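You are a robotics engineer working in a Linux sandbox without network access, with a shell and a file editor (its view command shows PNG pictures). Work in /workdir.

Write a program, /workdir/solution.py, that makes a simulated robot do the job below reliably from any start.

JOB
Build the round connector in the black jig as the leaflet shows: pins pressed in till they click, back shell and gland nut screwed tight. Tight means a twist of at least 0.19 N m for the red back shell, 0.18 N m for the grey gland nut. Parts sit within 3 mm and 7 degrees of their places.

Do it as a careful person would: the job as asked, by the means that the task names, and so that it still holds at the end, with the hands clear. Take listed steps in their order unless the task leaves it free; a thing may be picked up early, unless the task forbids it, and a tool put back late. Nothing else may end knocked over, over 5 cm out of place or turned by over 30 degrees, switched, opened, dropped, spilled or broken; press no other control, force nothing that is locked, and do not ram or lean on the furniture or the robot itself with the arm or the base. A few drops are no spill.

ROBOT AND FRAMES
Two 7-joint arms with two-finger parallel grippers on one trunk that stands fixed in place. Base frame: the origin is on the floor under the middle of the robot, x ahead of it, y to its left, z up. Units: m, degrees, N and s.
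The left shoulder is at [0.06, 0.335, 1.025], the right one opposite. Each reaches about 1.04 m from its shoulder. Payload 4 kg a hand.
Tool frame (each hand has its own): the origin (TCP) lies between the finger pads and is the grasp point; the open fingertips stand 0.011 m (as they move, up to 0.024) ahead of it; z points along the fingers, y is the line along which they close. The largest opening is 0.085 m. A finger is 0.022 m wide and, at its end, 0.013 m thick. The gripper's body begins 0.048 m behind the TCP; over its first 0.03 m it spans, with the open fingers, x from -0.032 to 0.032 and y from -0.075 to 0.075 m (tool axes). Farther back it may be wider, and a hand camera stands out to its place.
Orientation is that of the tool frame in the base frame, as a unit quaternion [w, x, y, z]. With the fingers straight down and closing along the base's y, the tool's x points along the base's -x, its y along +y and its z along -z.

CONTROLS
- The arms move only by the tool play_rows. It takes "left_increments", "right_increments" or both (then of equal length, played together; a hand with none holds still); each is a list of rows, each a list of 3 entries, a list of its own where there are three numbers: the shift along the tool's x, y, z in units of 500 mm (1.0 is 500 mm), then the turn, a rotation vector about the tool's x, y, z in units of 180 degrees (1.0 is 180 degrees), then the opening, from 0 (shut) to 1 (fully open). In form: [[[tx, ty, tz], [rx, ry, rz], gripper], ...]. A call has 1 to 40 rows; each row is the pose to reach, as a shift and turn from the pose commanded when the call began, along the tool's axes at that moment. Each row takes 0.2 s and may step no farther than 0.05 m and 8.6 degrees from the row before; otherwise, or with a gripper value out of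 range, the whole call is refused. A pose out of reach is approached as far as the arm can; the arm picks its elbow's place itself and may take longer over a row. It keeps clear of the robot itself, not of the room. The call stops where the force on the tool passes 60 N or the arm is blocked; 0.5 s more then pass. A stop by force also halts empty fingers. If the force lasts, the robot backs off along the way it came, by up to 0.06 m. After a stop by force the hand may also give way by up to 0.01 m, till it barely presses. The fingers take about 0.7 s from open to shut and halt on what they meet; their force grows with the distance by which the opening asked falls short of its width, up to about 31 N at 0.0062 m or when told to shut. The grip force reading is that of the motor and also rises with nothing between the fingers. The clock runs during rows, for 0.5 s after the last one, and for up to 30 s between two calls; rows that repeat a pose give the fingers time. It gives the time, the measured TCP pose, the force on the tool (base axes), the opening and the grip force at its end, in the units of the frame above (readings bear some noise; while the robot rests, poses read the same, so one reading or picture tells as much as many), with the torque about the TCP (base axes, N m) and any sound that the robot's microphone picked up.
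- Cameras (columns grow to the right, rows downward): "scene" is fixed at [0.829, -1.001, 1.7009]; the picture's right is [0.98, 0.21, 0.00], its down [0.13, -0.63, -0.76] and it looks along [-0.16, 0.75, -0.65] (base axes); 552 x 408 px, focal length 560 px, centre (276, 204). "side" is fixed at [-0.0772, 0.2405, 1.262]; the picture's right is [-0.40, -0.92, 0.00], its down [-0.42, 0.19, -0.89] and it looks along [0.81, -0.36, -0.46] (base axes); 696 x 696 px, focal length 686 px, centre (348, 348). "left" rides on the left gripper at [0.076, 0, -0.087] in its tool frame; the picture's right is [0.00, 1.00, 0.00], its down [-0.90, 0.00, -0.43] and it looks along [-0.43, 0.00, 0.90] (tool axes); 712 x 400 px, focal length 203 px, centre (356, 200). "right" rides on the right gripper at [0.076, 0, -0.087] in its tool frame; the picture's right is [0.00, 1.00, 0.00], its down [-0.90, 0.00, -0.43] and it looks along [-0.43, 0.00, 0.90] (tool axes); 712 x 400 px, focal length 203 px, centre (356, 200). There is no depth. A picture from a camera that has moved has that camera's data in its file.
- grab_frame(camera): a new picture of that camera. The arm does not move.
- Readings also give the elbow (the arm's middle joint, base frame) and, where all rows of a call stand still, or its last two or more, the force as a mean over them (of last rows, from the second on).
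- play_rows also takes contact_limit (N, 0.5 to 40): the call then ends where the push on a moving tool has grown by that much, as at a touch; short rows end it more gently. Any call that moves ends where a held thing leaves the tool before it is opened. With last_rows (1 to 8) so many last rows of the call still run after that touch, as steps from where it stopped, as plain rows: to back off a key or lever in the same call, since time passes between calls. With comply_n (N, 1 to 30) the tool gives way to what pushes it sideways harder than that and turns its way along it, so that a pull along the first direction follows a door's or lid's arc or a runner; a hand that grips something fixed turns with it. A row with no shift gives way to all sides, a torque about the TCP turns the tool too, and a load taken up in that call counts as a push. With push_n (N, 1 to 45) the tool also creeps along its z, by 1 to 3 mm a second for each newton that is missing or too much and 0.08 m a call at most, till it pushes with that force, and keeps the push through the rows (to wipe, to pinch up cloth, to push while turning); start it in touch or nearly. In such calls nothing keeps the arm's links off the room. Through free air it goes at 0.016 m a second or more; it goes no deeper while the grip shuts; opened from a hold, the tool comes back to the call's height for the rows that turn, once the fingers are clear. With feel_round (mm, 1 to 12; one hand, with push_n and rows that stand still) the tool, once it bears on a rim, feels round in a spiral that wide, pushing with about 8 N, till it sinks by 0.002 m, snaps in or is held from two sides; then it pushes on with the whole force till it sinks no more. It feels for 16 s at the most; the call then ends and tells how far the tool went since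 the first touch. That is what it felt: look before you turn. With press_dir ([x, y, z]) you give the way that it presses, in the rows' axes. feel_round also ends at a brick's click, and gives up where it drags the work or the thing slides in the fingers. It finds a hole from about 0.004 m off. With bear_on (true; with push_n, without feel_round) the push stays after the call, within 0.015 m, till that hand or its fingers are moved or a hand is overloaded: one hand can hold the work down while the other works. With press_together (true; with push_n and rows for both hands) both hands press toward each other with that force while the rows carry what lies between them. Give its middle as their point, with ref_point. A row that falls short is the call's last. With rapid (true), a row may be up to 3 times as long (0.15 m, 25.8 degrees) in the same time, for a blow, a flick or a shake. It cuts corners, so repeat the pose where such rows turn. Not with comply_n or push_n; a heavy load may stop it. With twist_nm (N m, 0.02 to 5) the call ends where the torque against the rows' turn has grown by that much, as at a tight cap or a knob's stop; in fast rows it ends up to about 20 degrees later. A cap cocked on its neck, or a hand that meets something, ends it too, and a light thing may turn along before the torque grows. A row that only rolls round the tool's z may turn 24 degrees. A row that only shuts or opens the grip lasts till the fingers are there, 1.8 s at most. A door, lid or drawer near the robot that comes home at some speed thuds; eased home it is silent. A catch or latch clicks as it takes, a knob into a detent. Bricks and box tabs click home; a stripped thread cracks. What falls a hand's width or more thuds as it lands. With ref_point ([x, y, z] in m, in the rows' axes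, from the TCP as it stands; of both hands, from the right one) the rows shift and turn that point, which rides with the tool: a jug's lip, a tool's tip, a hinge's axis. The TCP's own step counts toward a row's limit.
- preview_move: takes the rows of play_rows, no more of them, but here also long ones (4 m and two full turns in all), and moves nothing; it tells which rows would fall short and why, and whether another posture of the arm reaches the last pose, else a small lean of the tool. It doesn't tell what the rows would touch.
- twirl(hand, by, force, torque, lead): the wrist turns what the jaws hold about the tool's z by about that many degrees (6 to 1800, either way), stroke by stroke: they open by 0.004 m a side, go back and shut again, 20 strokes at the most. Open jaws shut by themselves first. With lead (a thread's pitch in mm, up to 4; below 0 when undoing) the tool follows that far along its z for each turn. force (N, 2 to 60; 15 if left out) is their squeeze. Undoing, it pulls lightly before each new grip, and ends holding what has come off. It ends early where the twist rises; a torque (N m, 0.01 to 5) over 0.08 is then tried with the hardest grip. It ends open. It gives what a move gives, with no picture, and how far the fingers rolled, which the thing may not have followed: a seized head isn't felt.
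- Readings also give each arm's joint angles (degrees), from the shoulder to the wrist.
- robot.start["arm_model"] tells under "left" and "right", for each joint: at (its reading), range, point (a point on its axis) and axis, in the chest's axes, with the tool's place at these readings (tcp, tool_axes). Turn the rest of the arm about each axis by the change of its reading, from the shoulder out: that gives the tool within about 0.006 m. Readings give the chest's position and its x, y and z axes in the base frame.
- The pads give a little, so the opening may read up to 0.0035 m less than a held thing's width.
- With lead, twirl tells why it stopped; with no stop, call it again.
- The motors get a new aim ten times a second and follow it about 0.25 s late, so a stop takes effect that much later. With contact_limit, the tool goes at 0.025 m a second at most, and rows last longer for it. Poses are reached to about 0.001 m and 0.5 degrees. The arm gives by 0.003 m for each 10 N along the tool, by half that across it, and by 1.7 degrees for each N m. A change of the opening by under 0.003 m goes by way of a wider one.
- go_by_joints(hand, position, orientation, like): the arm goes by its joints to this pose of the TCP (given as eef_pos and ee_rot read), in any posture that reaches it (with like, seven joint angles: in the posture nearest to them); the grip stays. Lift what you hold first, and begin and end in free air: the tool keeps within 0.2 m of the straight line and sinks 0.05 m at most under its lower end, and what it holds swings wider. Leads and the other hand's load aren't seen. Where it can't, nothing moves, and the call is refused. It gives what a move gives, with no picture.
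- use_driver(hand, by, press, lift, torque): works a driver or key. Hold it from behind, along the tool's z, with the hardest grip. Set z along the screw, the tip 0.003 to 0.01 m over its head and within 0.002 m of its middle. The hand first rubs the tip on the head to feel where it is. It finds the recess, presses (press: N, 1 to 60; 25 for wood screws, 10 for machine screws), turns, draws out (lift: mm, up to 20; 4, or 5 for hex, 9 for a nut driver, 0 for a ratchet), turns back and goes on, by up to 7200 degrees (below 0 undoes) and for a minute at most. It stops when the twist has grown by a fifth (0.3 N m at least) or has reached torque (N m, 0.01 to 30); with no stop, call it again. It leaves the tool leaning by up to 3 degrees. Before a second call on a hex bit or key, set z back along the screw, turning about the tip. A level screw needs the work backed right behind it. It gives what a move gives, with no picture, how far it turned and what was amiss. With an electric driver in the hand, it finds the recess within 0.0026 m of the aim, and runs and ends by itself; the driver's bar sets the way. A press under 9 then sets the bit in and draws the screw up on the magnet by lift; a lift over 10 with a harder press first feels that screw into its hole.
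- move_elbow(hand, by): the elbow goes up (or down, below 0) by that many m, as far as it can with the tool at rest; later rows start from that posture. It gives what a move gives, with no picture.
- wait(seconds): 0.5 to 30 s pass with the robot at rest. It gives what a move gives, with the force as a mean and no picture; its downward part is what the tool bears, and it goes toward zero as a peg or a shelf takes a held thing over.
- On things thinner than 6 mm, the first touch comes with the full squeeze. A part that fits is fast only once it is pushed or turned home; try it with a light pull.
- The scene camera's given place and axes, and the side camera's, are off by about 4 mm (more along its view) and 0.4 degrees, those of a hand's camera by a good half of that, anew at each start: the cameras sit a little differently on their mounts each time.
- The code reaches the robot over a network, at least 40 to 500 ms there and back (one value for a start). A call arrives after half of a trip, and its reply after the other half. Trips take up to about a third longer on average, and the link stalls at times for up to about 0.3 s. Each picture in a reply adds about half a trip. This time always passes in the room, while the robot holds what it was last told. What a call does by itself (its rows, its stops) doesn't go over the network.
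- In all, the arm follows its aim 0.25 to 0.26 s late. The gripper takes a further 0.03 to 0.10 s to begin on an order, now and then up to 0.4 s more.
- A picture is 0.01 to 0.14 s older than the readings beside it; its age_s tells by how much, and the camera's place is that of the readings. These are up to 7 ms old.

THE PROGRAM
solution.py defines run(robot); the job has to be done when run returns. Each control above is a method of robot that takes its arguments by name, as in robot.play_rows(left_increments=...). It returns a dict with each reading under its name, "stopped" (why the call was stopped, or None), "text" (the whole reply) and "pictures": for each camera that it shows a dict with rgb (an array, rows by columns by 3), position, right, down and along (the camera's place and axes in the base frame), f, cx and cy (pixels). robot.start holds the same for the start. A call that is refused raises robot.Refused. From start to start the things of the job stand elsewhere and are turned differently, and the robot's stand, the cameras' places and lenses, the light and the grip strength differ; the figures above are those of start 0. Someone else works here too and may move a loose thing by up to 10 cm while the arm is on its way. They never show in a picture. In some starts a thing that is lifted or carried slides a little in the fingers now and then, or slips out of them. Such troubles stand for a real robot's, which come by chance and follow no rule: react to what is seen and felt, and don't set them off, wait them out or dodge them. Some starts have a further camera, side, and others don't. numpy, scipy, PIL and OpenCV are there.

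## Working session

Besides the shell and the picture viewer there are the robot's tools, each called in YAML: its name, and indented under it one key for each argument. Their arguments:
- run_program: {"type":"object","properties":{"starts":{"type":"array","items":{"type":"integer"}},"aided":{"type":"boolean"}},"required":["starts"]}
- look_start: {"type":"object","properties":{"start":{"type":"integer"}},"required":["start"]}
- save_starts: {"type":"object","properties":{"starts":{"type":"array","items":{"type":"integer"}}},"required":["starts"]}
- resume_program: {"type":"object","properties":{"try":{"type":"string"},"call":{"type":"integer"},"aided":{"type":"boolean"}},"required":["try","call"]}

Start 0 reads:
time_s: 0.0
left_eef_pos: [0.4314, 0.1586, 1.0833]
left_ee_rot: [0.0, 0.0, 1.0, 0.0]
left_contact_force: [0.7, 0.5, -0.4]
left_wrist_torque: [0.02, -0.01, 0.0]
left_width: 0.085
left_grasp_force: 0.1
left_joint angles: [-3.8, 17.3, -39.2, 83.1, 10.9, 83.4, 144.7]
left_elbow: [0.1793, 0.3444, 1.428]
right_eef_pos: [0.4242, -0.1775, 1.0955]
right_ee_rot: [0.001, 0.0, 1.0, 0.001]
right_contact_force: [-0.2, 0.3, 0.4]
right_wrist_torque: [0.01, 0.03, 0.02]
right_width: 0.0852
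right_grasp_force: 0.0
right_joint angles: [-16.8, 18.3, -54.8, 83.5, 14.9, 85.8, 142.3]
right_elbow: [0.1796, -0.3755, 1.4254]
chest position: [-0.0, 0.0002, 1.0248]
chest axes: [[1.0, 0.0, 0.0], [0.0, 1.0, 0.0], [0.0, 0.0, 1.0]]
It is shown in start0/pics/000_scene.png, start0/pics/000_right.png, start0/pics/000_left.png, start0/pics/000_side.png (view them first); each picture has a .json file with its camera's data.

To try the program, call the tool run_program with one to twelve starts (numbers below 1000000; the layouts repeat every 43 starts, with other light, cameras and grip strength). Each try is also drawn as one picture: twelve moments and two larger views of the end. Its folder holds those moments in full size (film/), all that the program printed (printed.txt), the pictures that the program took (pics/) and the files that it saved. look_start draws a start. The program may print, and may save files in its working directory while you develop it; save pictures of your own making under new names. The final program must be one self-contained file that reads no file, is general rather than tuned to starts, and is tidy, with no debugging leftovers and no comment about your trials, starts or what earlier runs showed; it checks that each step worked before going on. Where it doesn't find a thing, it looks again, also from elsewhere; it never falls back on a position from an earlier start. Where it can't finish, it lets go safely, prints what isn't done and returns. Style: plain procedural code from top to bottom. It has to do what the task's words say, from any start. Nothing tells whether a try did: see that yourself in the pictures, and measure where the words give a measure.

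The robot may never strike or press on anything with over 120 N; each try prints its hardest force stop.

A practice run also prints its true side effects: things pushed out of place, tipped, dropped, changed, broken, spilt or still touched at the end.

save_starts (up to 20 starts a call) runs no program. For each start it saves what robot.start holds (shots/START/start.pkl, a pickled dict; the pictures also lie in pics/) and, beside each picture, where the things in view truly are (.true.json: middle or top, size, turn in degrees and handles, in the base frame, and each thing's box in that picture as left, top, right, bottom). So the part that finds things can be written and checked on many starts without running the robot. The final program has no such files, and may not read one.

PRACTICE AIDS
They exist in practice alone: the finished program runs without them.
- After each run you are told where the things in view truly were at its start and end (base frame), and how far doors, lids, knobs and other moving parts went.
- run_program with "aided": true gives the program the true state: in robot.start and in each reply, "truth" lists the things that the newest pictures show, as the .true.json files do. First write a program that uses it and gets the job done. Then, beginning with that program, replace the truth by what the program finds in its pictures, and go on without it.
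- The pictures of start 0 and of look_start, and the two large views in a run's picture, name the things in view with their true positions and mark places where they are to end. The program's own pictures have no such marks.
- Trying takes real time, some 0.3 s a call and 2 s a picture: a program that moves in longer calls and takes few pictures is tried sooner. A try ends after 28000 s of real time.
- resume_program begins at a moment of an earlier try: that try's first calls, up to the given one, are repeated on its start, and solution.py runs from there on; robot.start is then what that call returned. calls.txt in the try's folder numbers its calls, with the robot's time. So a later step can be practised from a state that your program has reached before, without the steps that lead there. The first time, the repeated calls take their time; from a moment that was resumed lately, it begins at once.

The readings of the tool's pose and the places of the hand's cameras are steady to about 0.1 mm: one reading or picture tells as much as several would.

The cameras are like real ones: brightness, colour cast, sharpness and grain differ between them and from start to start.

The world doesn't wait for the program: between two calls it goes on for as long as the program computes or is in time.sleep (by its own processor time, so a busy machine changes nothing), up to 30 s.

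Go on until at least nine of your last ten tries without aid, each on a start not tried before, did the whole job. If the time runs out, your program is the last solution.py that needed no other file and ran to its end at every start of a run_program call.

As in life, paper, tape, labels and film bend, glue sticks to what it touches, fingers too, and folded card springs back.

```bash
cd /workdir; ls -laR . | head -50; cat start0/pics/*.json; nproc; free -g; python3 -V
```

```text
.:
total 16
drwxr-xr-x  4 agent agent 4096 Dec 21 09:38 .
drwxr-xr-x 22 root  root  4096 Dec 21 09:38 ..
drwxr-xr-x  2 agent agent 4096 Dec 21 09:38 pics
drwxr-xr-x  3 agent agent 4096 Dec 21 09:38 start0

./pics:
total 8
drwxr-xr-x 2 agent agent 4096 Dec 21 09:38 .
drwxr-xr-x 4 agent agent 4096 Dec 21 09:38 ..

./start0:
total 12
drwxr-xr-x 3 agent agent 4096 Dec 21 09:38 .
drwxr-xr-x 4 agent agent 4096 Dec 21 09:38 ..
drwxr-xr-x 2 agent agent 4096 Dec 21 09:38 pics

./start0/pics:
total 1676
drwxr-xr-x 2 agent agent   4096 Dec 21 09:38 .
drwxr-xr-x 3 agent agent   4096 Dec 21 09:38 ..
-rw-r--r-- 1 agent agent    195 Jan  1  1970 000_left.json
-rw-r--r-- 1 agent agent 364280 Jan  1  1970 000_left.png
-rw-r--r-- 1 agent agent    194 Jan  1  1970 000_right.json
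-rw-r--r-- 1 agent agent 357510 Jan  1  1970 000_right.png
-rw-r--r-- 1 agent agent    196 Jan  1  1970 000_scene.json
-rw-r--r-- 1 agent agent 310015 Jan  1  1970 000_scene.png
-rw-r--r-- 1 agent agent    198 Jan  1  1970 000_side.json
-rw-r--r-- 1 agent agent 652569 Jan  1  1970 000_side.png
{"position": [0.3559, 0.1579, 1.1698], "right": [-0.0009, 1.0, 0.0001], "down": [0.9026, 0.0007, 0.4306], "along": [0.4306, 0.0005, -0.9026], "f": 203.3, "cx": 356.0, "cy": 200.0, "age_s": 0.016}{"position": [0.3491, -0.1773, 1.1825], "right": [-0.0009, 1.0, 0.0011], "down": [0.902, 0.0004, 0.4317], "along": [0.4317, 0.0013, -0.902], "f": 203.3, "cx": 356.0, "cy": 200.0, "age_s": 0.047}{"position": [0.829, -1.001, 1.7009], "right": [0.9781, 0.2082, 0.0], "down": [0.1348, -0.6335, -0.7619], "along": [-0.1586, 0.7452, -0.6477], "f": 560.5, "cx": 276.0, "cy": 204.0, "age_s": 0.092}{"position": [-0.0772, 0.2405, 1.262], "right": [-0.401, -0.9161, 0.0], "down": [-0.4246, 0.1858, -0.8861], "along": [0.8118, -0.3553, -0.4635], "f": 685.9, "cx": 348.0, "cy": 348.0, "age_s": 0.063}2
               total        used        free      shared  buff/cache   available
Mem:               3           0           3           0           0           3
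Swap:              0           0           0
Python 3.13.15
```

View /workdir/start0/pics/000_scene.png

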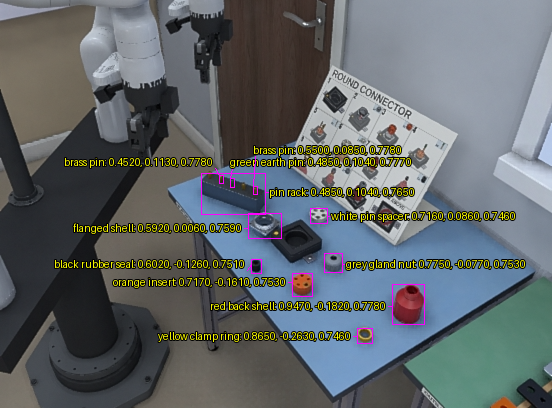

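View /workdir/start0/pics/000_right.png

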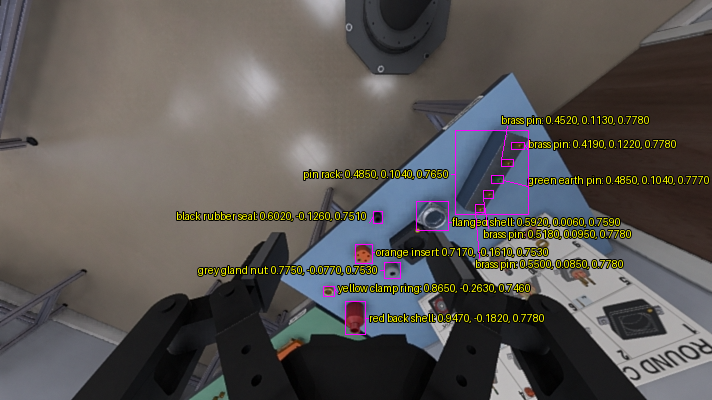

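View /workdir/start0/pics/000_left.png

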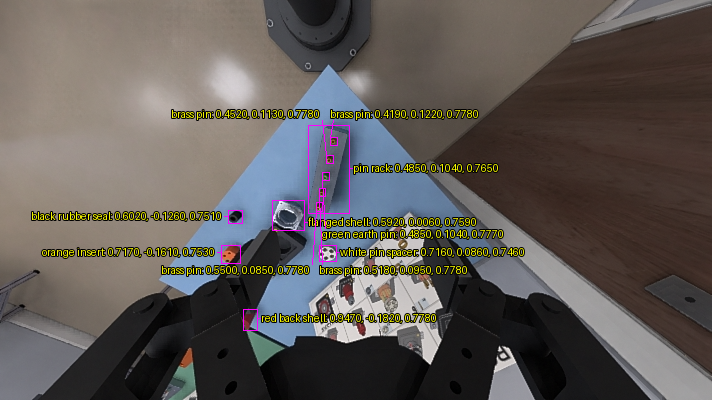

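View /workdir/start0/pics/000_side.png

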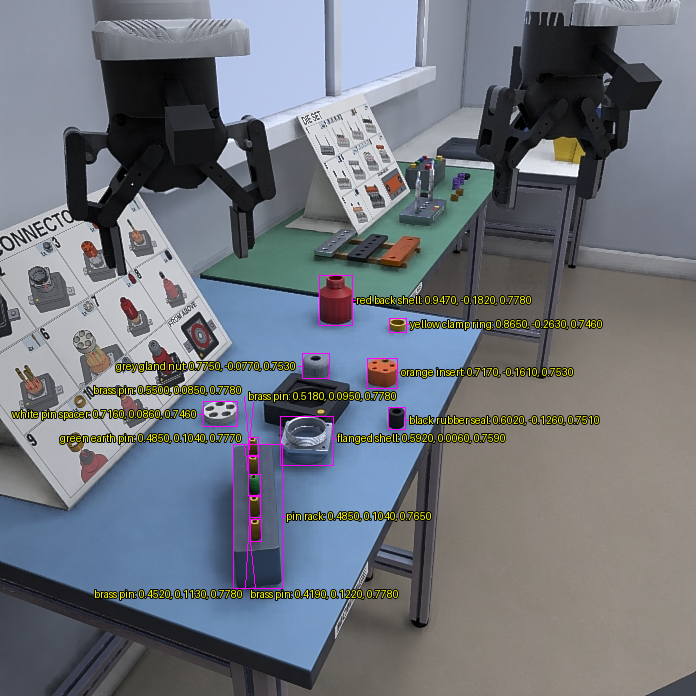

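save_starts:
  starts: [0,1,2,3,4,5,6,7,8,9,10,11,12,13,14,15,16,17,18,19]

```text
shots/0: start.pkl, pics/000_scene.true.json, pics/000_right.true.json, pics/000_left.true.json, pics/000_side.true.json
shots/1: start.pkl, pics/000_scene.true.json, pics/000_right.true.json, pics/000_left.true.json, pics/000_side.true.json
shots/2: start.pkl, pics/000_scene.true.json, pics/000_right.true.json, pics/000_left.true.json, pics/000_side.true.json
shots/3: start.pkl, pics/000_scene.true.json, pics/000_right.true.json, pics/000_left.true.json, pics/000_side.true.json
shots/4: start.pkl, pics/000_scene.true.json, pics/000_right.true.json, pics/000_left.true.json, pics/000_side.true.json
shots/5: start.pkl, pics/000_scene.true.json, pics/000_right.true.json, pics/000_left.true.json, pics/000_side.true.json
shots/6: start.pkl, pics/000_scene.true.json, pics/000_right.true.json, pics/000_left.true.json, pics/000_side.true.json
shots/7: start.pkl, pics/000_scene.true.json, pics/000_right.true.json, pics/000_left.true.json, pics/000_side.true.json
shots/8: start.pkl, pics/000_scene.true.json, pics/000_right.true.json, pics/000_left.true.json, pics/000_side.true.json
shots/9: start.pkl, pics/000_scene.true.json, pics/000_right.true.json, pics/000_left.true.json, pics/000_side.true.json
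shots/10: start.pkl, pics/000_scene.true.json, pics/000_right.true.json, pics/000_left.true.json, pics/000_side.true.json
shots/11: start.pkl, pics/000_scene.true.json, pics/000_right.true.json, pics/000_left.true.json, pics/000_side.true.json
shots/12: start.pkl, pics/000_scene.true.json, pics/000_right.true.json, pics/000_left.true.json, pics/000_side.true.json
shots/13: start.pkl, pics/000_scene.true.json, pics/000_right.true.json, pics/000_left.true.json, pics/000_side.true.json
shots/14: start.pkl, pics/000_scene.true.json, pics/000_right.true.json, pics/000_left.true.json, pics/000_side.true.json
shots/15: start.pkl, pics/000_scene.true.json, pics/000_right.true.json, pics/000_left.true.json, pics/000_side.true.json
shots/16: start.pkl, pics/000_scene.true.json, pics/000_right.true.json, pics/000_left.true.json, pics/000_side.true.json
shots/17: start.pkl, pics/000_scene.true.json, pics/000_right.true.json, pics/000_left.true.json, pics/000_side.true.json
shots/18: start.pkl, pics/000_scene.true.json, pics/000_right.true.json, pics/000_left.true.json, pics/000_side.true.json
shots/19: start.pkl, pics/000_scene.true.json, pics/000_right.true.json, pics/000_left.true.json, pics/000_side.true.json
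```

save_starts:
  starts: [20,21,22,23,24,25,26,27,28,29,30,31,32,33,34,35,36,37,38,39]

```text
shots/20: start.pkl, pics/000_scene.true.json, pics/000_right.true.json, pics/000_left.true.json, pics/000_side.true.json
shots/21: start.pkl, pics/000_scene.true.json, pics/000_right.true.json, pics/000_left.true.json, pics/000_side.true.json
shots/22: start.pkl, pics/000_scene.true.json, pics/000_right.true.json, pics/000_left.true.json, pics/000_side.true.json
shots/23: start.pkl, pics/000_scene.true.json, pics/000_right.true.json, pics/000_left.true.json, pics/000_side.true.json
shots/24: start.pkl, pics/000_scene.true.json, pics/000_right.true.json, pics/000_left.true.json, pics/000_side.true.json
shots/25: start.pkl, pics/000_scene.true.json, pics/000_right.true.json, pics/000_left.true.json, pics/000_side.true.json
shots/26: start.pkl, pics/000_scene.true.json, pics/000_right.true.json, pics/000_left.true.json, pics/000_side.true.json
shots/27: start.pkl, pics/000_scene.true.json, pics/000_right.true.json, pics/000_left.true.json, pics/000_side.true.json
shots/28: start.pkl, pics/000_scene.true.json, pics/000_right.true.json, pics/000_left.true.json, pics/000_side.true.json
shots/29: start.pkl, pics/000_scene.true.json, pics/000_right.true.json, pics/000_left.true.json, pics/000_side.true.json
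shots/30: start.pkl, pics/000_scene.true.json, pics/000_right.true.json, pics/000_left.true.json, pics/000_side.true.json
shots/31: start.pkl, pics/000_scene.true.json, pics/000_right.true.json, pics/000_left.true.json, pics/000_side.true.json
shots/32: start.pkl, pics/000_scene.true.json, pics/000_right.true.json, pics/000_left.true.json, pics/000_side.true.json
shots/33: start.pkl, pics/000_scene.true.json, pics/000_right.true.json, pics/000_left.true.json, pics/000_side.true.json
shots/34: start.pkl, pics/000_scene.true.json, pics/000_right.true.json, pics/000_left.true.json, pics/000_side.true.json
shots/35: start.pkl, pics/000_scene.true.json, pics/000_right.true.json, pics/000_left.true.json, pics/000_side.true.json
shots/36: start.pkl, pics/000_scene.true.json, pics/000_right.true.json, pics/000_left.true.json, pics/000_side.true.json
shots/37: start.pkl, pics/000_scene.true.json, pics/000_right.true.json, pics/000_left.true.json, pics/000_side.true.json
shots/38: start.pkl, pics/000_scene.true.json, pics/000_right.true.json, pics/000_left.true.json, pics/000_side.true.json
shots/39: start.pkl, pics/000_scene.true.json, pics/000_right.true.json, pics/000_left.true.json, pics/000_side.true.json
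```

```bash
cd /workdir; ls shots/0 shots/0/pics; cat shots/0/pics/000_scene.true.json; echo; python3 -c "
import pickle
d=pickle.load(open('shots/0/start.pkl','rb'))
for k,v in d.items():
    if k=='pictures':
        for c,p in v.items(): print(c,{a:(b if a!='rgb' else b.shape) for a,b in p.items()})
    else: print(k,repr(v))
"; pip list 2>/dev/null
```

```text
shots/0:
pics
start.pkl

shots/0/pics:
000_left.json
000_left.png
000_left.true.json
000_right.json
000_right.png
000_right.true.json
000_scene.json
000_scene.png
000_scene.true.json
000_side.json
000_side.png
000_side.true.json
{"time_s": 0.0, "things": [{"name": "flanged shell", "centre": [0.592, 0.006, 0.759], "size": [0.06, 0.06, 0.038], "yaw": -118.0, "tilt": 0, "foot_top_z": [0.74, 0.778], "box": [248, 213, 281, 238]}, {"name": "orange insert", "centre": [0.717, -0.161, 0.753], "size": [0.045, 0.042, 0.026], "yaw": -133.0, "tilt": 0, "foot_top_z": [0.74, 0.766], "box": [292, 273, 312, 296]}, {"name": "white pin spacer", "centre": [0.716, 0.086, 0.746], "size": [0.045, 0.045, 0.012], "yaw": -105.0, "tilt": 0, "foot_top_z": [0.74, 0.752], "box": [310, 208, 327, 223]}, {"name": "black rubber seal", "centre": [0.602, -0.126, 0.751], "size": [0.022, 0.022, 0.022], "yaw": -102.0, "tilt": 0, "foot_top_z": [0.74, 0.762], "box": [251, 259, 261, 273]}, {"name": "yellow clamp ring", "centre": [0.865, -0.263, 0.746], "size": [0.03, 0.03, 0.012], "yaw": -90.0, "tilt": 0, "foot_top_z": [0.74, 0.752], "box": [357, 328, 372, 343]}, {"name": "green earth pin", "centre": [0.485, 0.104, 0.777], "size": [0.011, 0.011, 0.066], "yaw": -16.0, "tilt": 0, "foot_top_z": [0.744, 0.81], "box": [230, 178, 234, 187]}, {"name": "brass pin", "centre": [0.419, 0.122, 0.778], "size": [0.01, 0.01, 0.063], "yaw": -16.0, "tilt": 0, "foot_top_z":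 [0.747, 0.81]}, {"name": "brass pin", "centre": [0.452, 0.113, 0.778], "size": [0.01, 0.01, 0.063], "yaw": -16.0, "tilt": 0, "foot_top_z": [0.747, 0.81], "box": [219, 175, 223, 183]}, {"name": "brass pin", "centre": [0.518, 0.095, 0.778], "size": [0.01, 0.01, 0.063], "yaw": -16.0, "tilt": 0, "foot_top_z": [0.747, 0.81]}, {"name": "brass pin", "centre": [0.55, 0.085, 0.778], "size": [0.01, 0.01, 0.063], "yaw": -16.0, "tilt": 0, "foot_top_z": [0.747, 0.81], "box": [253, 186, 257, 194]}, {"name": "red back shell", "centre": [0.947, -0.182, 0.778], "size": [0.059, 0.059, 0.076], "yaw": -82.0, "tilt": 0, "foot_top_z": [0.74, 0.816], "box": [392, 284, 424, 324]}, {"name": "grey gland nut", "centre": [0.775, -0.077, 0.753], "size": [0.041, 0.041, 0.026], "yaw": -3.0, "tilt": 0, "foot_top_z": [0.74, 0.766], "box": [324, 253, 342, 272]}, {"name": "pin rack", "centre": [0.485, 0.104, 0.765], "size": [0.17, 0.044, 0.05], "yaw": -16.0, "tilt": 0, "foot_top_z": [0.74, 0.79], "box": [201, 173, 265, 214]}]}
stopped None
text 'time_s: 0.0\nleft_eef_pos: [0.4314, 0.1586, 1.0833]\nleft_ee_rot: [0.0, 0.0, 1.0, 0.0]\nleft_contact_force: [0.7, 0.5, -0.4]\nleft_wrist_torque: [0.02, -0.01, 0.0]\nleft_width: 0.085\nleft_grasp_force: 0.1\nleft_joint angles: [-3.8, 17.3, -39.2, 83.1, 10.9, 83.4, 144.7]\nleft_elbow: [0.1793, 0.3444, 1.428]\nright_eef_pos: [0.4242, -0.1775, 1.0955]\nright_ee_rot: [0.001, 0.0, 1.0, 0.001]\nright_contact_force: [-0.2, 0.3, 0.4]\nright_wrist_torque: [0.01, 0.03, 0.02]\nright_width: 0.0852\nright_grasp_force: 0.0\nright_joint angles: [-16.8, 18.3, -54.8, 83.5, 14.9, 85.8, 142.3]\nright_elbow: [0.1796, -0.3755, 1.4254]\nchest position: [-0.0, 0.0002, 1.0248]\nchest axes: [[1.0, 0.0, 0.0], [0.0, 1.0, 0.0], [0.0, 0.0, 1.0]]'
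time_s 0.0
left_eef_pos [0.4314, 0.1586, 1.0833]
left_ee_rot [0.0, 0.0, 1.0, 0.0]
left_contact_force [0.7, 0.5, -0.4]
left_wrist_torque [0.02, -0.01, 0.0]
left_width 0.085
left_grasp_force 0.1
left_joint angles [-3.8, 17.3, -39.2, 83.1, 10.9, 83.4, 144.7]
left_elbow [0.1793, 0.3444, 1.428]
right_eef_pos [0.4242, -0.1775, 1.0955]
right_ee_rot [0.001, 0.0, 1.0, 0.001]
right_contact_force [-0.2, 0.3, 0.4]
right_wrist_torque [0.01, 0.03, 0.02]
right_width 0.0852
right_grasp_force 0.0
right_joint angles [-16.8, 18.3, -54.8, 83.5, 14.9, 85.8, 142.3]
right_elbow [0.1796, -0.3755, 1.4254]
chest position [-0.0, 0.0002, 1.0248]
chest axes [[1.0, 0.0, 0.0], [0.0, 1.0, 0.0], [0.0, 0.0, 1.0]]
scene {'position': array([ 0.829 , -1.001 ,  1.7009]), 'right': array([0.9781, 0.2082, 0.    ]), 'down': array([ 0.1348, -0.6335, -0.7619]), 'along': array([-0.1586,  0.7452, -0.6477]), 'f': 560.5, 'cx': 276.0, 'cy': 204.0, 'age_s': 0.092, 'rgb': (408, 552, 3)}
right {'position': array([ 0.3491, -0.1773,  1.1825]), 'right': array([-9.0e-04,  1.0e+00,  1.1e-03]), 'down': array([9.020e-01, 4.000e-04, 4.317e-01]), 'along': array([ 0.4317,  0.0013, -0.902 ]), 'f': 203.3, 'cx': 356.0, 'cy': 200.0, 'age_s': 0.047, 'rgb': (400, 712, 3)}
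left {'position': array([0.3559, 0.1579, 1.1698]), 'right': array([-9.e-04,  1.e+00,  1.e-04]), 'down': array([9.026e-01, 7.000e-04, 4.306e-01]), 'along': array([ 4.306e-01,  5.000e-04, -9.026e-01]), 'f': 203.3, 'cx': 356.0, 'cy': 200.0, 'age_s': 0.016, 'rgb': (400, 712, 3)}
side {'position': array([-0.0772,  0.2405,  1.262 ]), 'right': array([-0.401 , -0.9161,  0.    ]), 'down': array([-0.4246,  0.1858, -0.8861]), 'along': array([ 0.8118, -0.3553, -0.4635]), 'f': 685.9, 'cx': 348.0, 'cy': 348.0, 'age_s': 0.063, 'rgb': (696, 696, 3)}
arm_model {'left': {'at': [-3.8, 17.29, -39.17, 83.15, 10.89, 83.4, 144.65], 'range': [[-175.0, 175.0], [-126.0, 126.0], [-175.0, 175.0], [2.0, 145.0], [-175.0, 175.0], [-117.0, 117.0], [-175.0, 175.0]], 'point': [[0.06, 0.33, -0.1284], [0.0596, 0.3354, 0.0], [0.1216, 0.3459, 0.2009], [0.1805, 0.3448, 0.4029], [0.3459, 0.2199, 0.3802], [0.4316, 0.1588, 0.368], [0.4315, 0.1587, 0.2006]], 'axis': [[0.0, 0.0, -1.0], [-0.0663, 0.9978, 0.0], [0.2966, 0.0197, 0.9548], [0.5504, 0.8135, -0.1877], [0.8103, -0.5747, -0.1149], [0.5785, 0.8157, 0.0], [0.0001, -0.0001, -1.0]], 'slides': [False, False, False, False, False, False, False], 'tcp': [0.4315, 0.1587, 0.0585], 'tool_axes': [[-1.0, 0.0, -0.0001], [0.0, 1.0, -0.0001], [0.0001, -0.0001, -1.0]]}, 'right': {'at': [-16.84, 18.32, -54.8, 83.47, 14.92, 85.78, 142.34], 'range': [[-175.0, 175.0], [-126.0, 126.0], [-175.0, 175.0], [2.0, 145.0], [-175.0, 175.0], [-117.0, 117.0], [-175.0, 175.0]], 'point': [[0.06, -0.33, -0.1284], [0.0584, -0.3351, 0.0], [0.1199, -0.3604, 0.1997], [0.1795, -0.3746, 0.4011], [0.3405, -0.2427, 0.3877], [0.424, -0.1781, 0.38], [0.4241, -0.1777, 0.2126]], 'axis': [[0.0, 0.0, 1.0], [0.2898, 0.9571, 0.0], [-0.3009, 0.0911, -0.9493], [-0.5754, 0.7765, 0.2569], [-0.7898, -0.6091, 0.0721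], [-0.6107, 0.7919, 0.0001], [-0.0012, -0.0011, 1.0]], 'slides': [False, False, False, False, False, False, False], 'tcp': [0.4243, -0.1776, 0.0705], 'tool_axes': [[-1.0, 0.0004, -0.0012], [0.0004, 1.0, 0.0011], [0.0012, 0.0011, -1.0]]}}
```

```bash
cd /workdir; mkdir -p tmp; cat > sheet.py <<'E'
import sys, pickle, numpy as np, cv2
cam=sys.argv[1]; ids=[int(a) for a in sys.argv[3:]]
ims=[]
for i in ids:
    d=pickle.load(open(f'shots/{i}/start.pkl','rb'))
    if cam not in d['pictures']: continue
    im=d['pictures'][cam]['rgb'][:,:,::-1].copy()
    im=cv2.resize(im,(480,int(480*im.shape[0]/im.shape[1])))
    cv2.putText(im,str(i),(5,20),0,0.7,(0,255,255),2)
    ims.append(im)
h=max(i.shape[0] for i in ims)
ims=[np.pad(i,((0,h-i.shape[0]),(0,0),(0,0))) for i in ims]
while len(ims)%4: ims.append(ims[0]*0)
cv2.imwrite(sys.argv[2],np.vstack([np.hstack(ims[i:i+4]) for i in range(0,len(ims),4)]))
E
python3 sheet.py scene tmp/s1.png $(seq 0 15); python3 sheet.py side tmp/s2.png $(seq 0 11)
python3 - <<'E'
import json,pickle,glob
for i in range(40):
    T={}
    for f in glob.glob(f'shots/{i}/pics/*.true.json'):
        for t in json.load(open(f))['things']:
            if t['name']=='brass pin': continue
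            T[t['name']]=t
    d=pickle.load(open(f'shots/{i}/start.pkl','rb'))
    print(i, list(d['pictures']), d['chest position'], T['flanged shell']['foot_top_z'])
    print('    ',' '.join(f"{k.split()[0][:3]}{k.split()[-1][:3]}({v['centre'][0]:.2f},{v['centre'][1]:.2f})" for k,v in sorted(T.items())))
E
```

```text
0 ['scene', 'right', 'left', 'side'] [-0.0, 0.0002, 1.0248] [0.74, 0.778]
     blasea(0.60,-0.13) flashe(0.59,0.01) grepin(0.48,0.10) grenut(0.78,-0.08) orains(0.72,-0.16) pinrac(0.48,0.10) redshe(0.95,-0.18) whispa(0.72,0.09) yelrin(0.86,-0.26)
1 ['scene', 'right', 'left', 'side'] [-0.0, -0.0001, 1.0247] [0.74, 0.778]
     blasea(0.66,0.05) doolev(0.54,0.69) flashe(0.46,0.07) grepin(0.56,0.15) grenut(0.70,0.01) lealea(0.82,0.16) orains(0.40,0.15) pinrac(0.56,0.15) redshe(0.90,-0.15) whispa(0.79,-0.24) yelrin(0.43,-0.02)
2 ['scene', 'right', 'left', 'side'] [0.0, -0.0001, 1.0249] [0.74, 0.778]
     blasea(0.70,0.14) flashe(0.67,-0.03) grepin(0.42,0.22) grenut(0.90,0.11) lealea(0.72,0.32) orains(0.43,0.38) pinrac(0.42,0.22) redshe(0.80,-0.03) whispa(0.84,0.07) yelrin(0.51,0.13)
3 ['scene', 'right', 'left', 'side'] [-0.0001, -0.0002, 1.0249] [0.74, 0.778]
     blasea(0.30,-0.25) doolev(0.87,0.21) flashe(0.58,-0.11) grepin(0.44,-0.16) grenut(0.36,-0.48) lealea(0.69,-0.42) orains(0.33,-0.10) pinrac(0.44,-0.16) redshe(0.50,-0.47) whispa(0.45,-0.57) yelrin(0.51,-0.31)
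4 ['scene', 'right', 'left', 'side'] [0.0001, 0.0, 1.0248] [0.74, 0.778]
     blasea(0.69,-0.21) flashe(0.70,-0.06) grepin(0.50,0.06) grenut(0.79,-0.14) lealea(0.80,0.07) orains(0.46,-0.07) pinrac(0.50,0.06) redshe(0.77,-0.32) whispa(0.52,-0.17) yelrin(0.61,-0.21)
5 ['scene', 'right', 'left', 'side'] [-0.0002, 0.0001, 1.0248] [0.74, 0.778]
     blasea(0.61,-0.25) flashe(0.49,-0.11) grepin(0.42,0.08) grenut(0.70,-0.11) lealea(0.76,0.14) orains(0.57,0.12) pinrac(0.42,0.08) redshe(0.70,-0.27) whispa(0.89,-0.14) yelrin(0.79,-0.14)
6 ['scene', 'right', 'left', 'side'] [0.0001, -0.0001, 1.0247] [0.74, 0.778]
     blasea(0.79,-0.01) flashe(0.46,0.01) grepin(0.36,0.19) grenut(0.65,-0.14) lealea(0.80,0.26) orains(0.57,-0.10) pinrac(0.36,0.19) redshe(0.79,-0.12) whispa(0.63,0.00) yelrin(0.67,0.16)
7 ['scene', 'right', 'left', 'side'] [0.0, -0.0, 1.0248] [0.74, 0.778]
     blasea(0.60,0.20) doolev(0.57,0.73) flashe(0.47,0.12) grepin(0.55,0.17) grenut(0.68,-0.10) lealea(0.79,0.23) orains(0.56,-0.09) pinrac(0.55,0.17) redshe(0.74,-0.20) whispa(0.52,-0.03) yelrin(0.67,0.10)
8 ['scene', 'right', 'left', 'side'] [-0.0, 0.0, 1.0249] [0.74, 0.778]
     blasea(0.43,-0.53) flashe(0.29,-0.27) grepin(0.48,-0.16) grenut(0.31,-0.54) lealea(0.69,-0.27) orains(0.33,-0.12) pinrac(0.48,-0.16) redshe(0.48,-0.60) whispa(0.27,-0.38) yelrin(0.49,-0.44)
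9 ['scene', 'right', 'left', 'side'] [0.0003, 0.0001, 1.0247] [0.74, 0.778]
     blasea(0.80,0.01) doolev(0.57,0.73) flashe(0.38,0.15) grepin(0.56,0.23) grenut(0.68,-0.12) orains(0.47,0.06) pinrac(0.56,0.23) redshe(0.54,-0.04) whispa(0.69,0.12) yelrin(0.83,-0.10)
10 ['scene', 'right', 'left', 'side'] [-0.0, 0.0002, 1.0247] [0.74, 0.778]
     blasea(0.48,-0.06) doolev(0.50,0.66) flashe(0.39,-0.01) grepin(0.54,0.08) grenut(0.67,-0.15) lealea(0.70,0.14) orains(0.34,0.04) pinrac(0.54,0.08) redshe(0.77,-0.26) whispa(0.60,-0.18) yelrin(0.61,-0.28)
11 ['scene', 'right', 'left', 'side'] [0.0001, -0.0001, 1.0249] [0.74, 0.778]
     blasea(0.68,-0.00) doolev(0.50,0.73) flashe(0.40,0.05) grepin(0.51,0.18) grenut(0.58,-0.13) lealea(0.77,0.17) orains(0.36,0.19) pinrac(0.51,0.18) redshe(0.79,-0.09) whispa(0.45,-0.03) yelrin(0.69,-0.09)
12 ['scene', 'right', 'left', 'side'] [-0.0, -0.0, 1.0248] [0.74, 0.778]
     blasea(0.75,-0.26) flashe(0.62,0.29) grepin(0.62,0.15) grenut(0.62,-0.12) orains(0.53,0.02) pinrac(0.62,0.15) redshe(0.89,-0.14) whispa(0.77,-0.10) yelrin(0.82,-0.18)
13 ['scene', 'right', 'left', 'side'] [-0.0001, 0.0, 1.0249] [0.74, 0.778]
     blasea(0.83,-0.18) doolev(0.54,0.62) flashe(0.48,-0.01) grepin(0.52,0.11) grenut(0.68,-0.22) lealea(0.74,0.13) orains(0.35,0.09) pinrac(0.52,0.11) redshe(0.77,-0.41) whispa(0.61,0.01) yelrin(0.58,-0.26)
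14 ['scene', 'right', 'left', 'side'] [-0.0, 0.0001, 1.0247] [0.74, 0.778]
     blasea(0.47,-0.27) flashe(0.31,0.04) grepin(0.47,0.20) grenut(0.41,-0.24) lealea(0.70,0.03) orains(0.32,0.15) pinrac(0.47,0.20) redshe(0.38,-0.10) whispa(0.50,-0.04) yelrin(0.35,-0.25)
15 ['scene', 'right', 'left', 'side'] [-0.0, 0.0003, 1.0247] [0.74, 0.778]
     blasea(0.52,-0.03) doolev(0.54,0.62) flashe(0.42,0.01) grepin(0.48,0.09) grenut(0.67,-0.29) lealea(0.76,0.04) orains(0.51,-0.16) pinrac(0.48,0.09) redshe(0.94,-0.16) whispa(0.60,-0.21) yelrin(0.70,-0.17)
16 ['scene', 'right', 'left', 'side'] [-0.0001, 0.0, 1.0248] [0.74, 0.778]
     blasea(0.46,0.10) flashe(0.70,-0.12) grepin(0.52,0.14) grenut(0.74,0.07) lealea(0.78,0.25) orains(0.52,0.25) pinrac(0.52,0.14) redshe(0.82,-0.11) whispa(0.51,-0.03) yelrin(0.94,-0.11)
17 ['scene', 'right', 'left', 'side'] [-0.0, 0.0, 1.0246] [0.74, 0.778]
     blasea(0.79,-0.05) flashe(0.56,-0.06) grepin(0.65,0.13) grenut(0.87,-0.12) lealea(0.83,0.24) orains(0.46,0.11) pinrac(0.65,0.13) redshe(0.70,-0.14) whispa(0.77,-0.26) yelrin(0.76,0.05)
18 ['scene', 'right', 'left', 'side'] [0.0, -0.0002, 1.0248] [0.74, 0.778]
     blasea(0.50,0.00) doolev(0.54,0.69) flashe(0.43,0.04) grepin(0.60,0.10) grenut(0.60,-0.12) orains(0.35,0.11) pinrac(0.60,0.10) redshe(0.73,-0.18) whispa(0.72,0.00) yelrin(0.62,-0.22)
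19 ['scene', 'right', 'left', 'side'] [-0.0001, 0.0001, 1.0248] [0.74, 0.778]
     blasea(0.81,-0.00) doolev(0.54,0.77) flashe(0.37,0.18) grepin(0.52,0.22) grenut(0.65,-0.20) lealea(0.87,0.15) orains(0.59,0.40) pinrac(0.52,0.22) redshe(0.69,0.08) whispa(0.43,0.10) yelrin(0.77,-0.15)
20 ['scene', 'right', 'left', 'side'] [-0.0, -0.0001, 1.0249] [0.74, 0.778]
     blasea(0.66,-0.24) flashe(0.78,-0.09) grepin(0.50,0.02) grenut(0.60,-0.21) orains(0.47,0.20) pinrac(0.50,0.02) redshe(0.70,0.01) whispa(0.79,-0.26) yelrin(0.70,-0.17)
21 ['scene', 'right', 'left', 'side'] [0.0, -0.0, 1.0249] [0.74, 0.778]
     blasea(0.47,-0.07) flashe(0.53,0.10) grepin(0.38,0.05) grenut(0.46,-0.46) lealea(0.64,-0.20) orains(0.29,-0.21) pinrac(0.38,0.05) redshe(0.34,-0.38) whispa(0.46,-0.29) yelrin(0.33,-0.27)
22 ['scene', 'right', 'left', 'side'] [-0.0, 0.0, 1.0248] [0.74, 0.778]
     blasea(0.49,-0.05) flashe(0.53,-0.18) grepin(0.55,0.04) grenut(0.64,-0.27) orains(0.41,-0.01) pinrac(0.55,0.04) redshe(0.77,-0.28) whispa(0.93,-0.20) yelrin(0.74,-0.09)
23 ['scene', 'right', 'left', 'side'] [0.0002, -0.0001, 1.0247] [0.74, 0.778]
     blasea(0.79,-0.18) flashe(0.42,0.06) grepin(0.52,0.10) grenut(0.66,-0.20) lealea(0.77,0.09) orains(0.58,-0.16) pinrac(0.52,0.10) redshe(0.64,-0.30) whispa(0.93,-0.19) yelrin(0.72,-0.13)
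24 ['scene', 'right', 'left', 'side'] [0.0002, 0.0, 1.025] [0.74, 0.778]
     blasea(0.69,-0.05) doolev(0.50,0.73) flashe(0.44,0.07) grepin(0.42,0.21) grenut(0.56,-0.16) lealea(0.73,0.21) orains(0.46,-0.04) pinrac(0.42,0.21) redshe(0.63,-0.10) whispa(0.51,-0.11) yelrin(0.71,-0.21)
25 ['scene', 'right', 'left', 'side'] [-0.0002, -0.0001, 1.0249] [0.74, 0.778]
     blasea(0.61,-0.14) doolev(0.61,0.69) flashe(0.64,0.31) grepin(0.54,0.07) grenut(0.81,-0.03) orains(0.46,-0.00) pinrac(0.54,0.07) redshe(0.82,-0.24) whispa(0.87,-0.32) yelrin(0.58,-0.08)
26 ['scene', 'right', 'left', 'side'] [0.0001, -0.0001, 1.0247] [0.74, 0.778]
     blasea(0.77,-0.13) flashe(0.46,0.34) grepin(0.44,0.21) grenut(0.58,-0.01) lealea(0.74,0.34) orains(0.58,0.20) pinrac(0.44,0.21) redshe(0.77,0.00) whispa(0.70,-0.09) yelrin(0.53,0.07)
27 ['scene', 'right', 'left', 'side'] [0.0001, 0.0, 1.0248] [0.74, 0.778]
     blasea(0.67,-0.11) doolev(0.50,0.66) flashe(0.53,-0.19) grepin(0.44,0.12) grenut(0.73,-0.24) lealea(0.81,0.11) orains(0.42,0.01) pinrac(0.44,0.12) redshe(0.78,-0.16) whispa(0.64,-0.25) yelrin(0.68,0.02)
28 ['scene', 'right', 'left', 'side'] [-0.0, 0.0, 1.0248] [0.74, 0.778]
     blasea(0.67,-0.09) flashe(0.47,0.01) grepin(0.50,0.13) grenut(0.49,-0.16) lealea(0.74,0.13) orains(0.44,-0.09) pinrac(0.50,0.13) redshe(0.69,-0.28) whispa(0.62,-0.24) yelrin(0.73,-0.15)
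29 ['scene', 'right', 'left', 'side'] [-0.0001, -0.0, 1.0246] [0.74, 0.778]
     blasea(0.68,0.07) doolev(0.50,0.73) flashe(0.43,0.01) grepin(0.49,0.20) grenut(0.74,-0.13) lealea(0.75,0.23) orains(0.37,0.07) pinrac(0.49,0.20) redshe(0.59,-0.13) whispa(0.68,-0.24) yelrin(0.49,-0.06)
30 ['scene', 'right', 'left', 'side'] [0.0001, 0.0002, 1.0248] [0.74, 0.778]
     blasea(0.73,0.14) flashe(0.58,0.10) grepin(0.60,0.24) grenut(0.81,-0.16) orains(0.43,0.18) pinrac(0.60,0.24) redshe(0.70,-0.09) whispa(0.83,0.04) yelrin(0.80,-0.05)
31 ['scene', 'right', 'left', 'side'] [0.0001, 0.0001, 1.0248] [0.74, 0.778]
     blasea(0.67,-0.18) doolev(0.50,0.73) flashe(0.40,0.03) grepin(0.47,0.23) grenut(0.85,-0.06) lealea(0.75,0.24) orains(0.39,0.14) pinrac(0.47,0.23) redshe(0.58,-0.12) whispa(0.69,-0.25) yelrin(0.84,-0.17)
32 ['scene', 'right', 'left', 'side'] [0.0001, -0.0, 1.0248] [0.74, 0.778]
     blasea(0.77,-0.16) flashe(0.67,-0.19) grepin(0.48,-0.01) grenut(0.86,-0.14) lealea(0.88,0.07) orains(0.35,0.07) pinrac(0.48,-0.01) redshe(0.85,-0.24) whispa(0.64,0.04) yelrin(0.93,-0.20)
33 ['scene', 'right', 'left', 'side'] [-0.0, -0.0, 1.0246] [0.74, 0.778]
     blasea(0.85,-0.22) flashe(0.56,-0.06) grepin(0.63,0.01) grenut(0.75,-0.14) orains(0.47,0.04) pinrac(0.63,0.01) redshe(0.72,-0.27) whispa(0.45,-0.10) yelrin(0.77,-0.07)
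34 ['scene', 'right', 'left', 'side'] [0.0001, -0.0, 1.0248] [0.74, 0.778]
     blasea(0.64,-0.16) doolev(0.50,0.66) flashe(0.43,0.25) grepin(0.49,0.10) grenut(0.76,-0.26) lealea(0.73,0.15) orains(0.30,0.07) pinrac(0.49,0.10) redshe(0.43,-0.01) whispa(0.71,-0.19) yelrin(0.64,0.02)
35 ['scene', 'right', 'left', 'side'] [-0.0002, 0.0001, 1.0249] [0.74, 0.778]
     blasea(0.68,-0.07) flashe(0.73,-0.02) grepin(0.43,0.16) grenut(0.81,-0.13) lealea(0.73,0.30) orains(0.48,0.02) pinrac(0.43,0.16) redshe(0.90,-0.03) whispa(0.55,-0.03) yelrin(0.77,-0.23)
36 ['scene', 'right', 'left', 'side'] [0.0, 0.0, 1.0247] [0.74, 0.778]
     blasea(0.74,0.08) flashe(0.38,0.10) grepin(0.46,0.23) grenut(0.68,-0.20) lealea(0.75,0.29) orains(0.30,0.23) pinrac(0.46,0.23) redshe(0.78,-0.14) whispa(0.62,-0.09) yelrin(0.51,0.01)
37 ['scene', 'right', 'left', 'side'] [0.0, 0.0, 1.025] [0.74, 0.778]
     blasea(0.74,-0.07) flashe(0.61,-0.12) grepin(0.45,0.20) grenut(0.71,-0.14) lealea(0.76,0.20) orains(0.39,0.01) pinrac(0.45,0.20) redshe(0.69,-0.01) whispa(0.46,-0.03) yelrin(0.75,-0.22)
38 ['scene', 'right', 'left', 'side'] [-0.0001, -0.0002, 1.0248] [0.74, 0.778]
     blasea(0.76,-0.21) flashe(0.46,0.13) grepin(0.58,0.22) grenut(0.71,-0.10) orains(0.37,0.23) pinrac(0.58,0.22) redshe(0.83,-0.05) whispa(0.85,-0.20) yelrin(0.79,0.02)
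39 ['scene', 'right', 'left', 'side'] [-0.0001, -0.0001, 1.0249] [0.74, 0.778]
     blasea(0.71,0.07) doolev(0.57,0.73) flashe(0.45,0.07) grepin(0.57,0.22) grenut(0.53,0.03) lealea(0.77,0.25) orains(0.47,0.19) pinrac(0.57,0.22) redshe(0.96,-0.07) whispa(0.71,-0.10) yelrin(0.75,-0.16)
```

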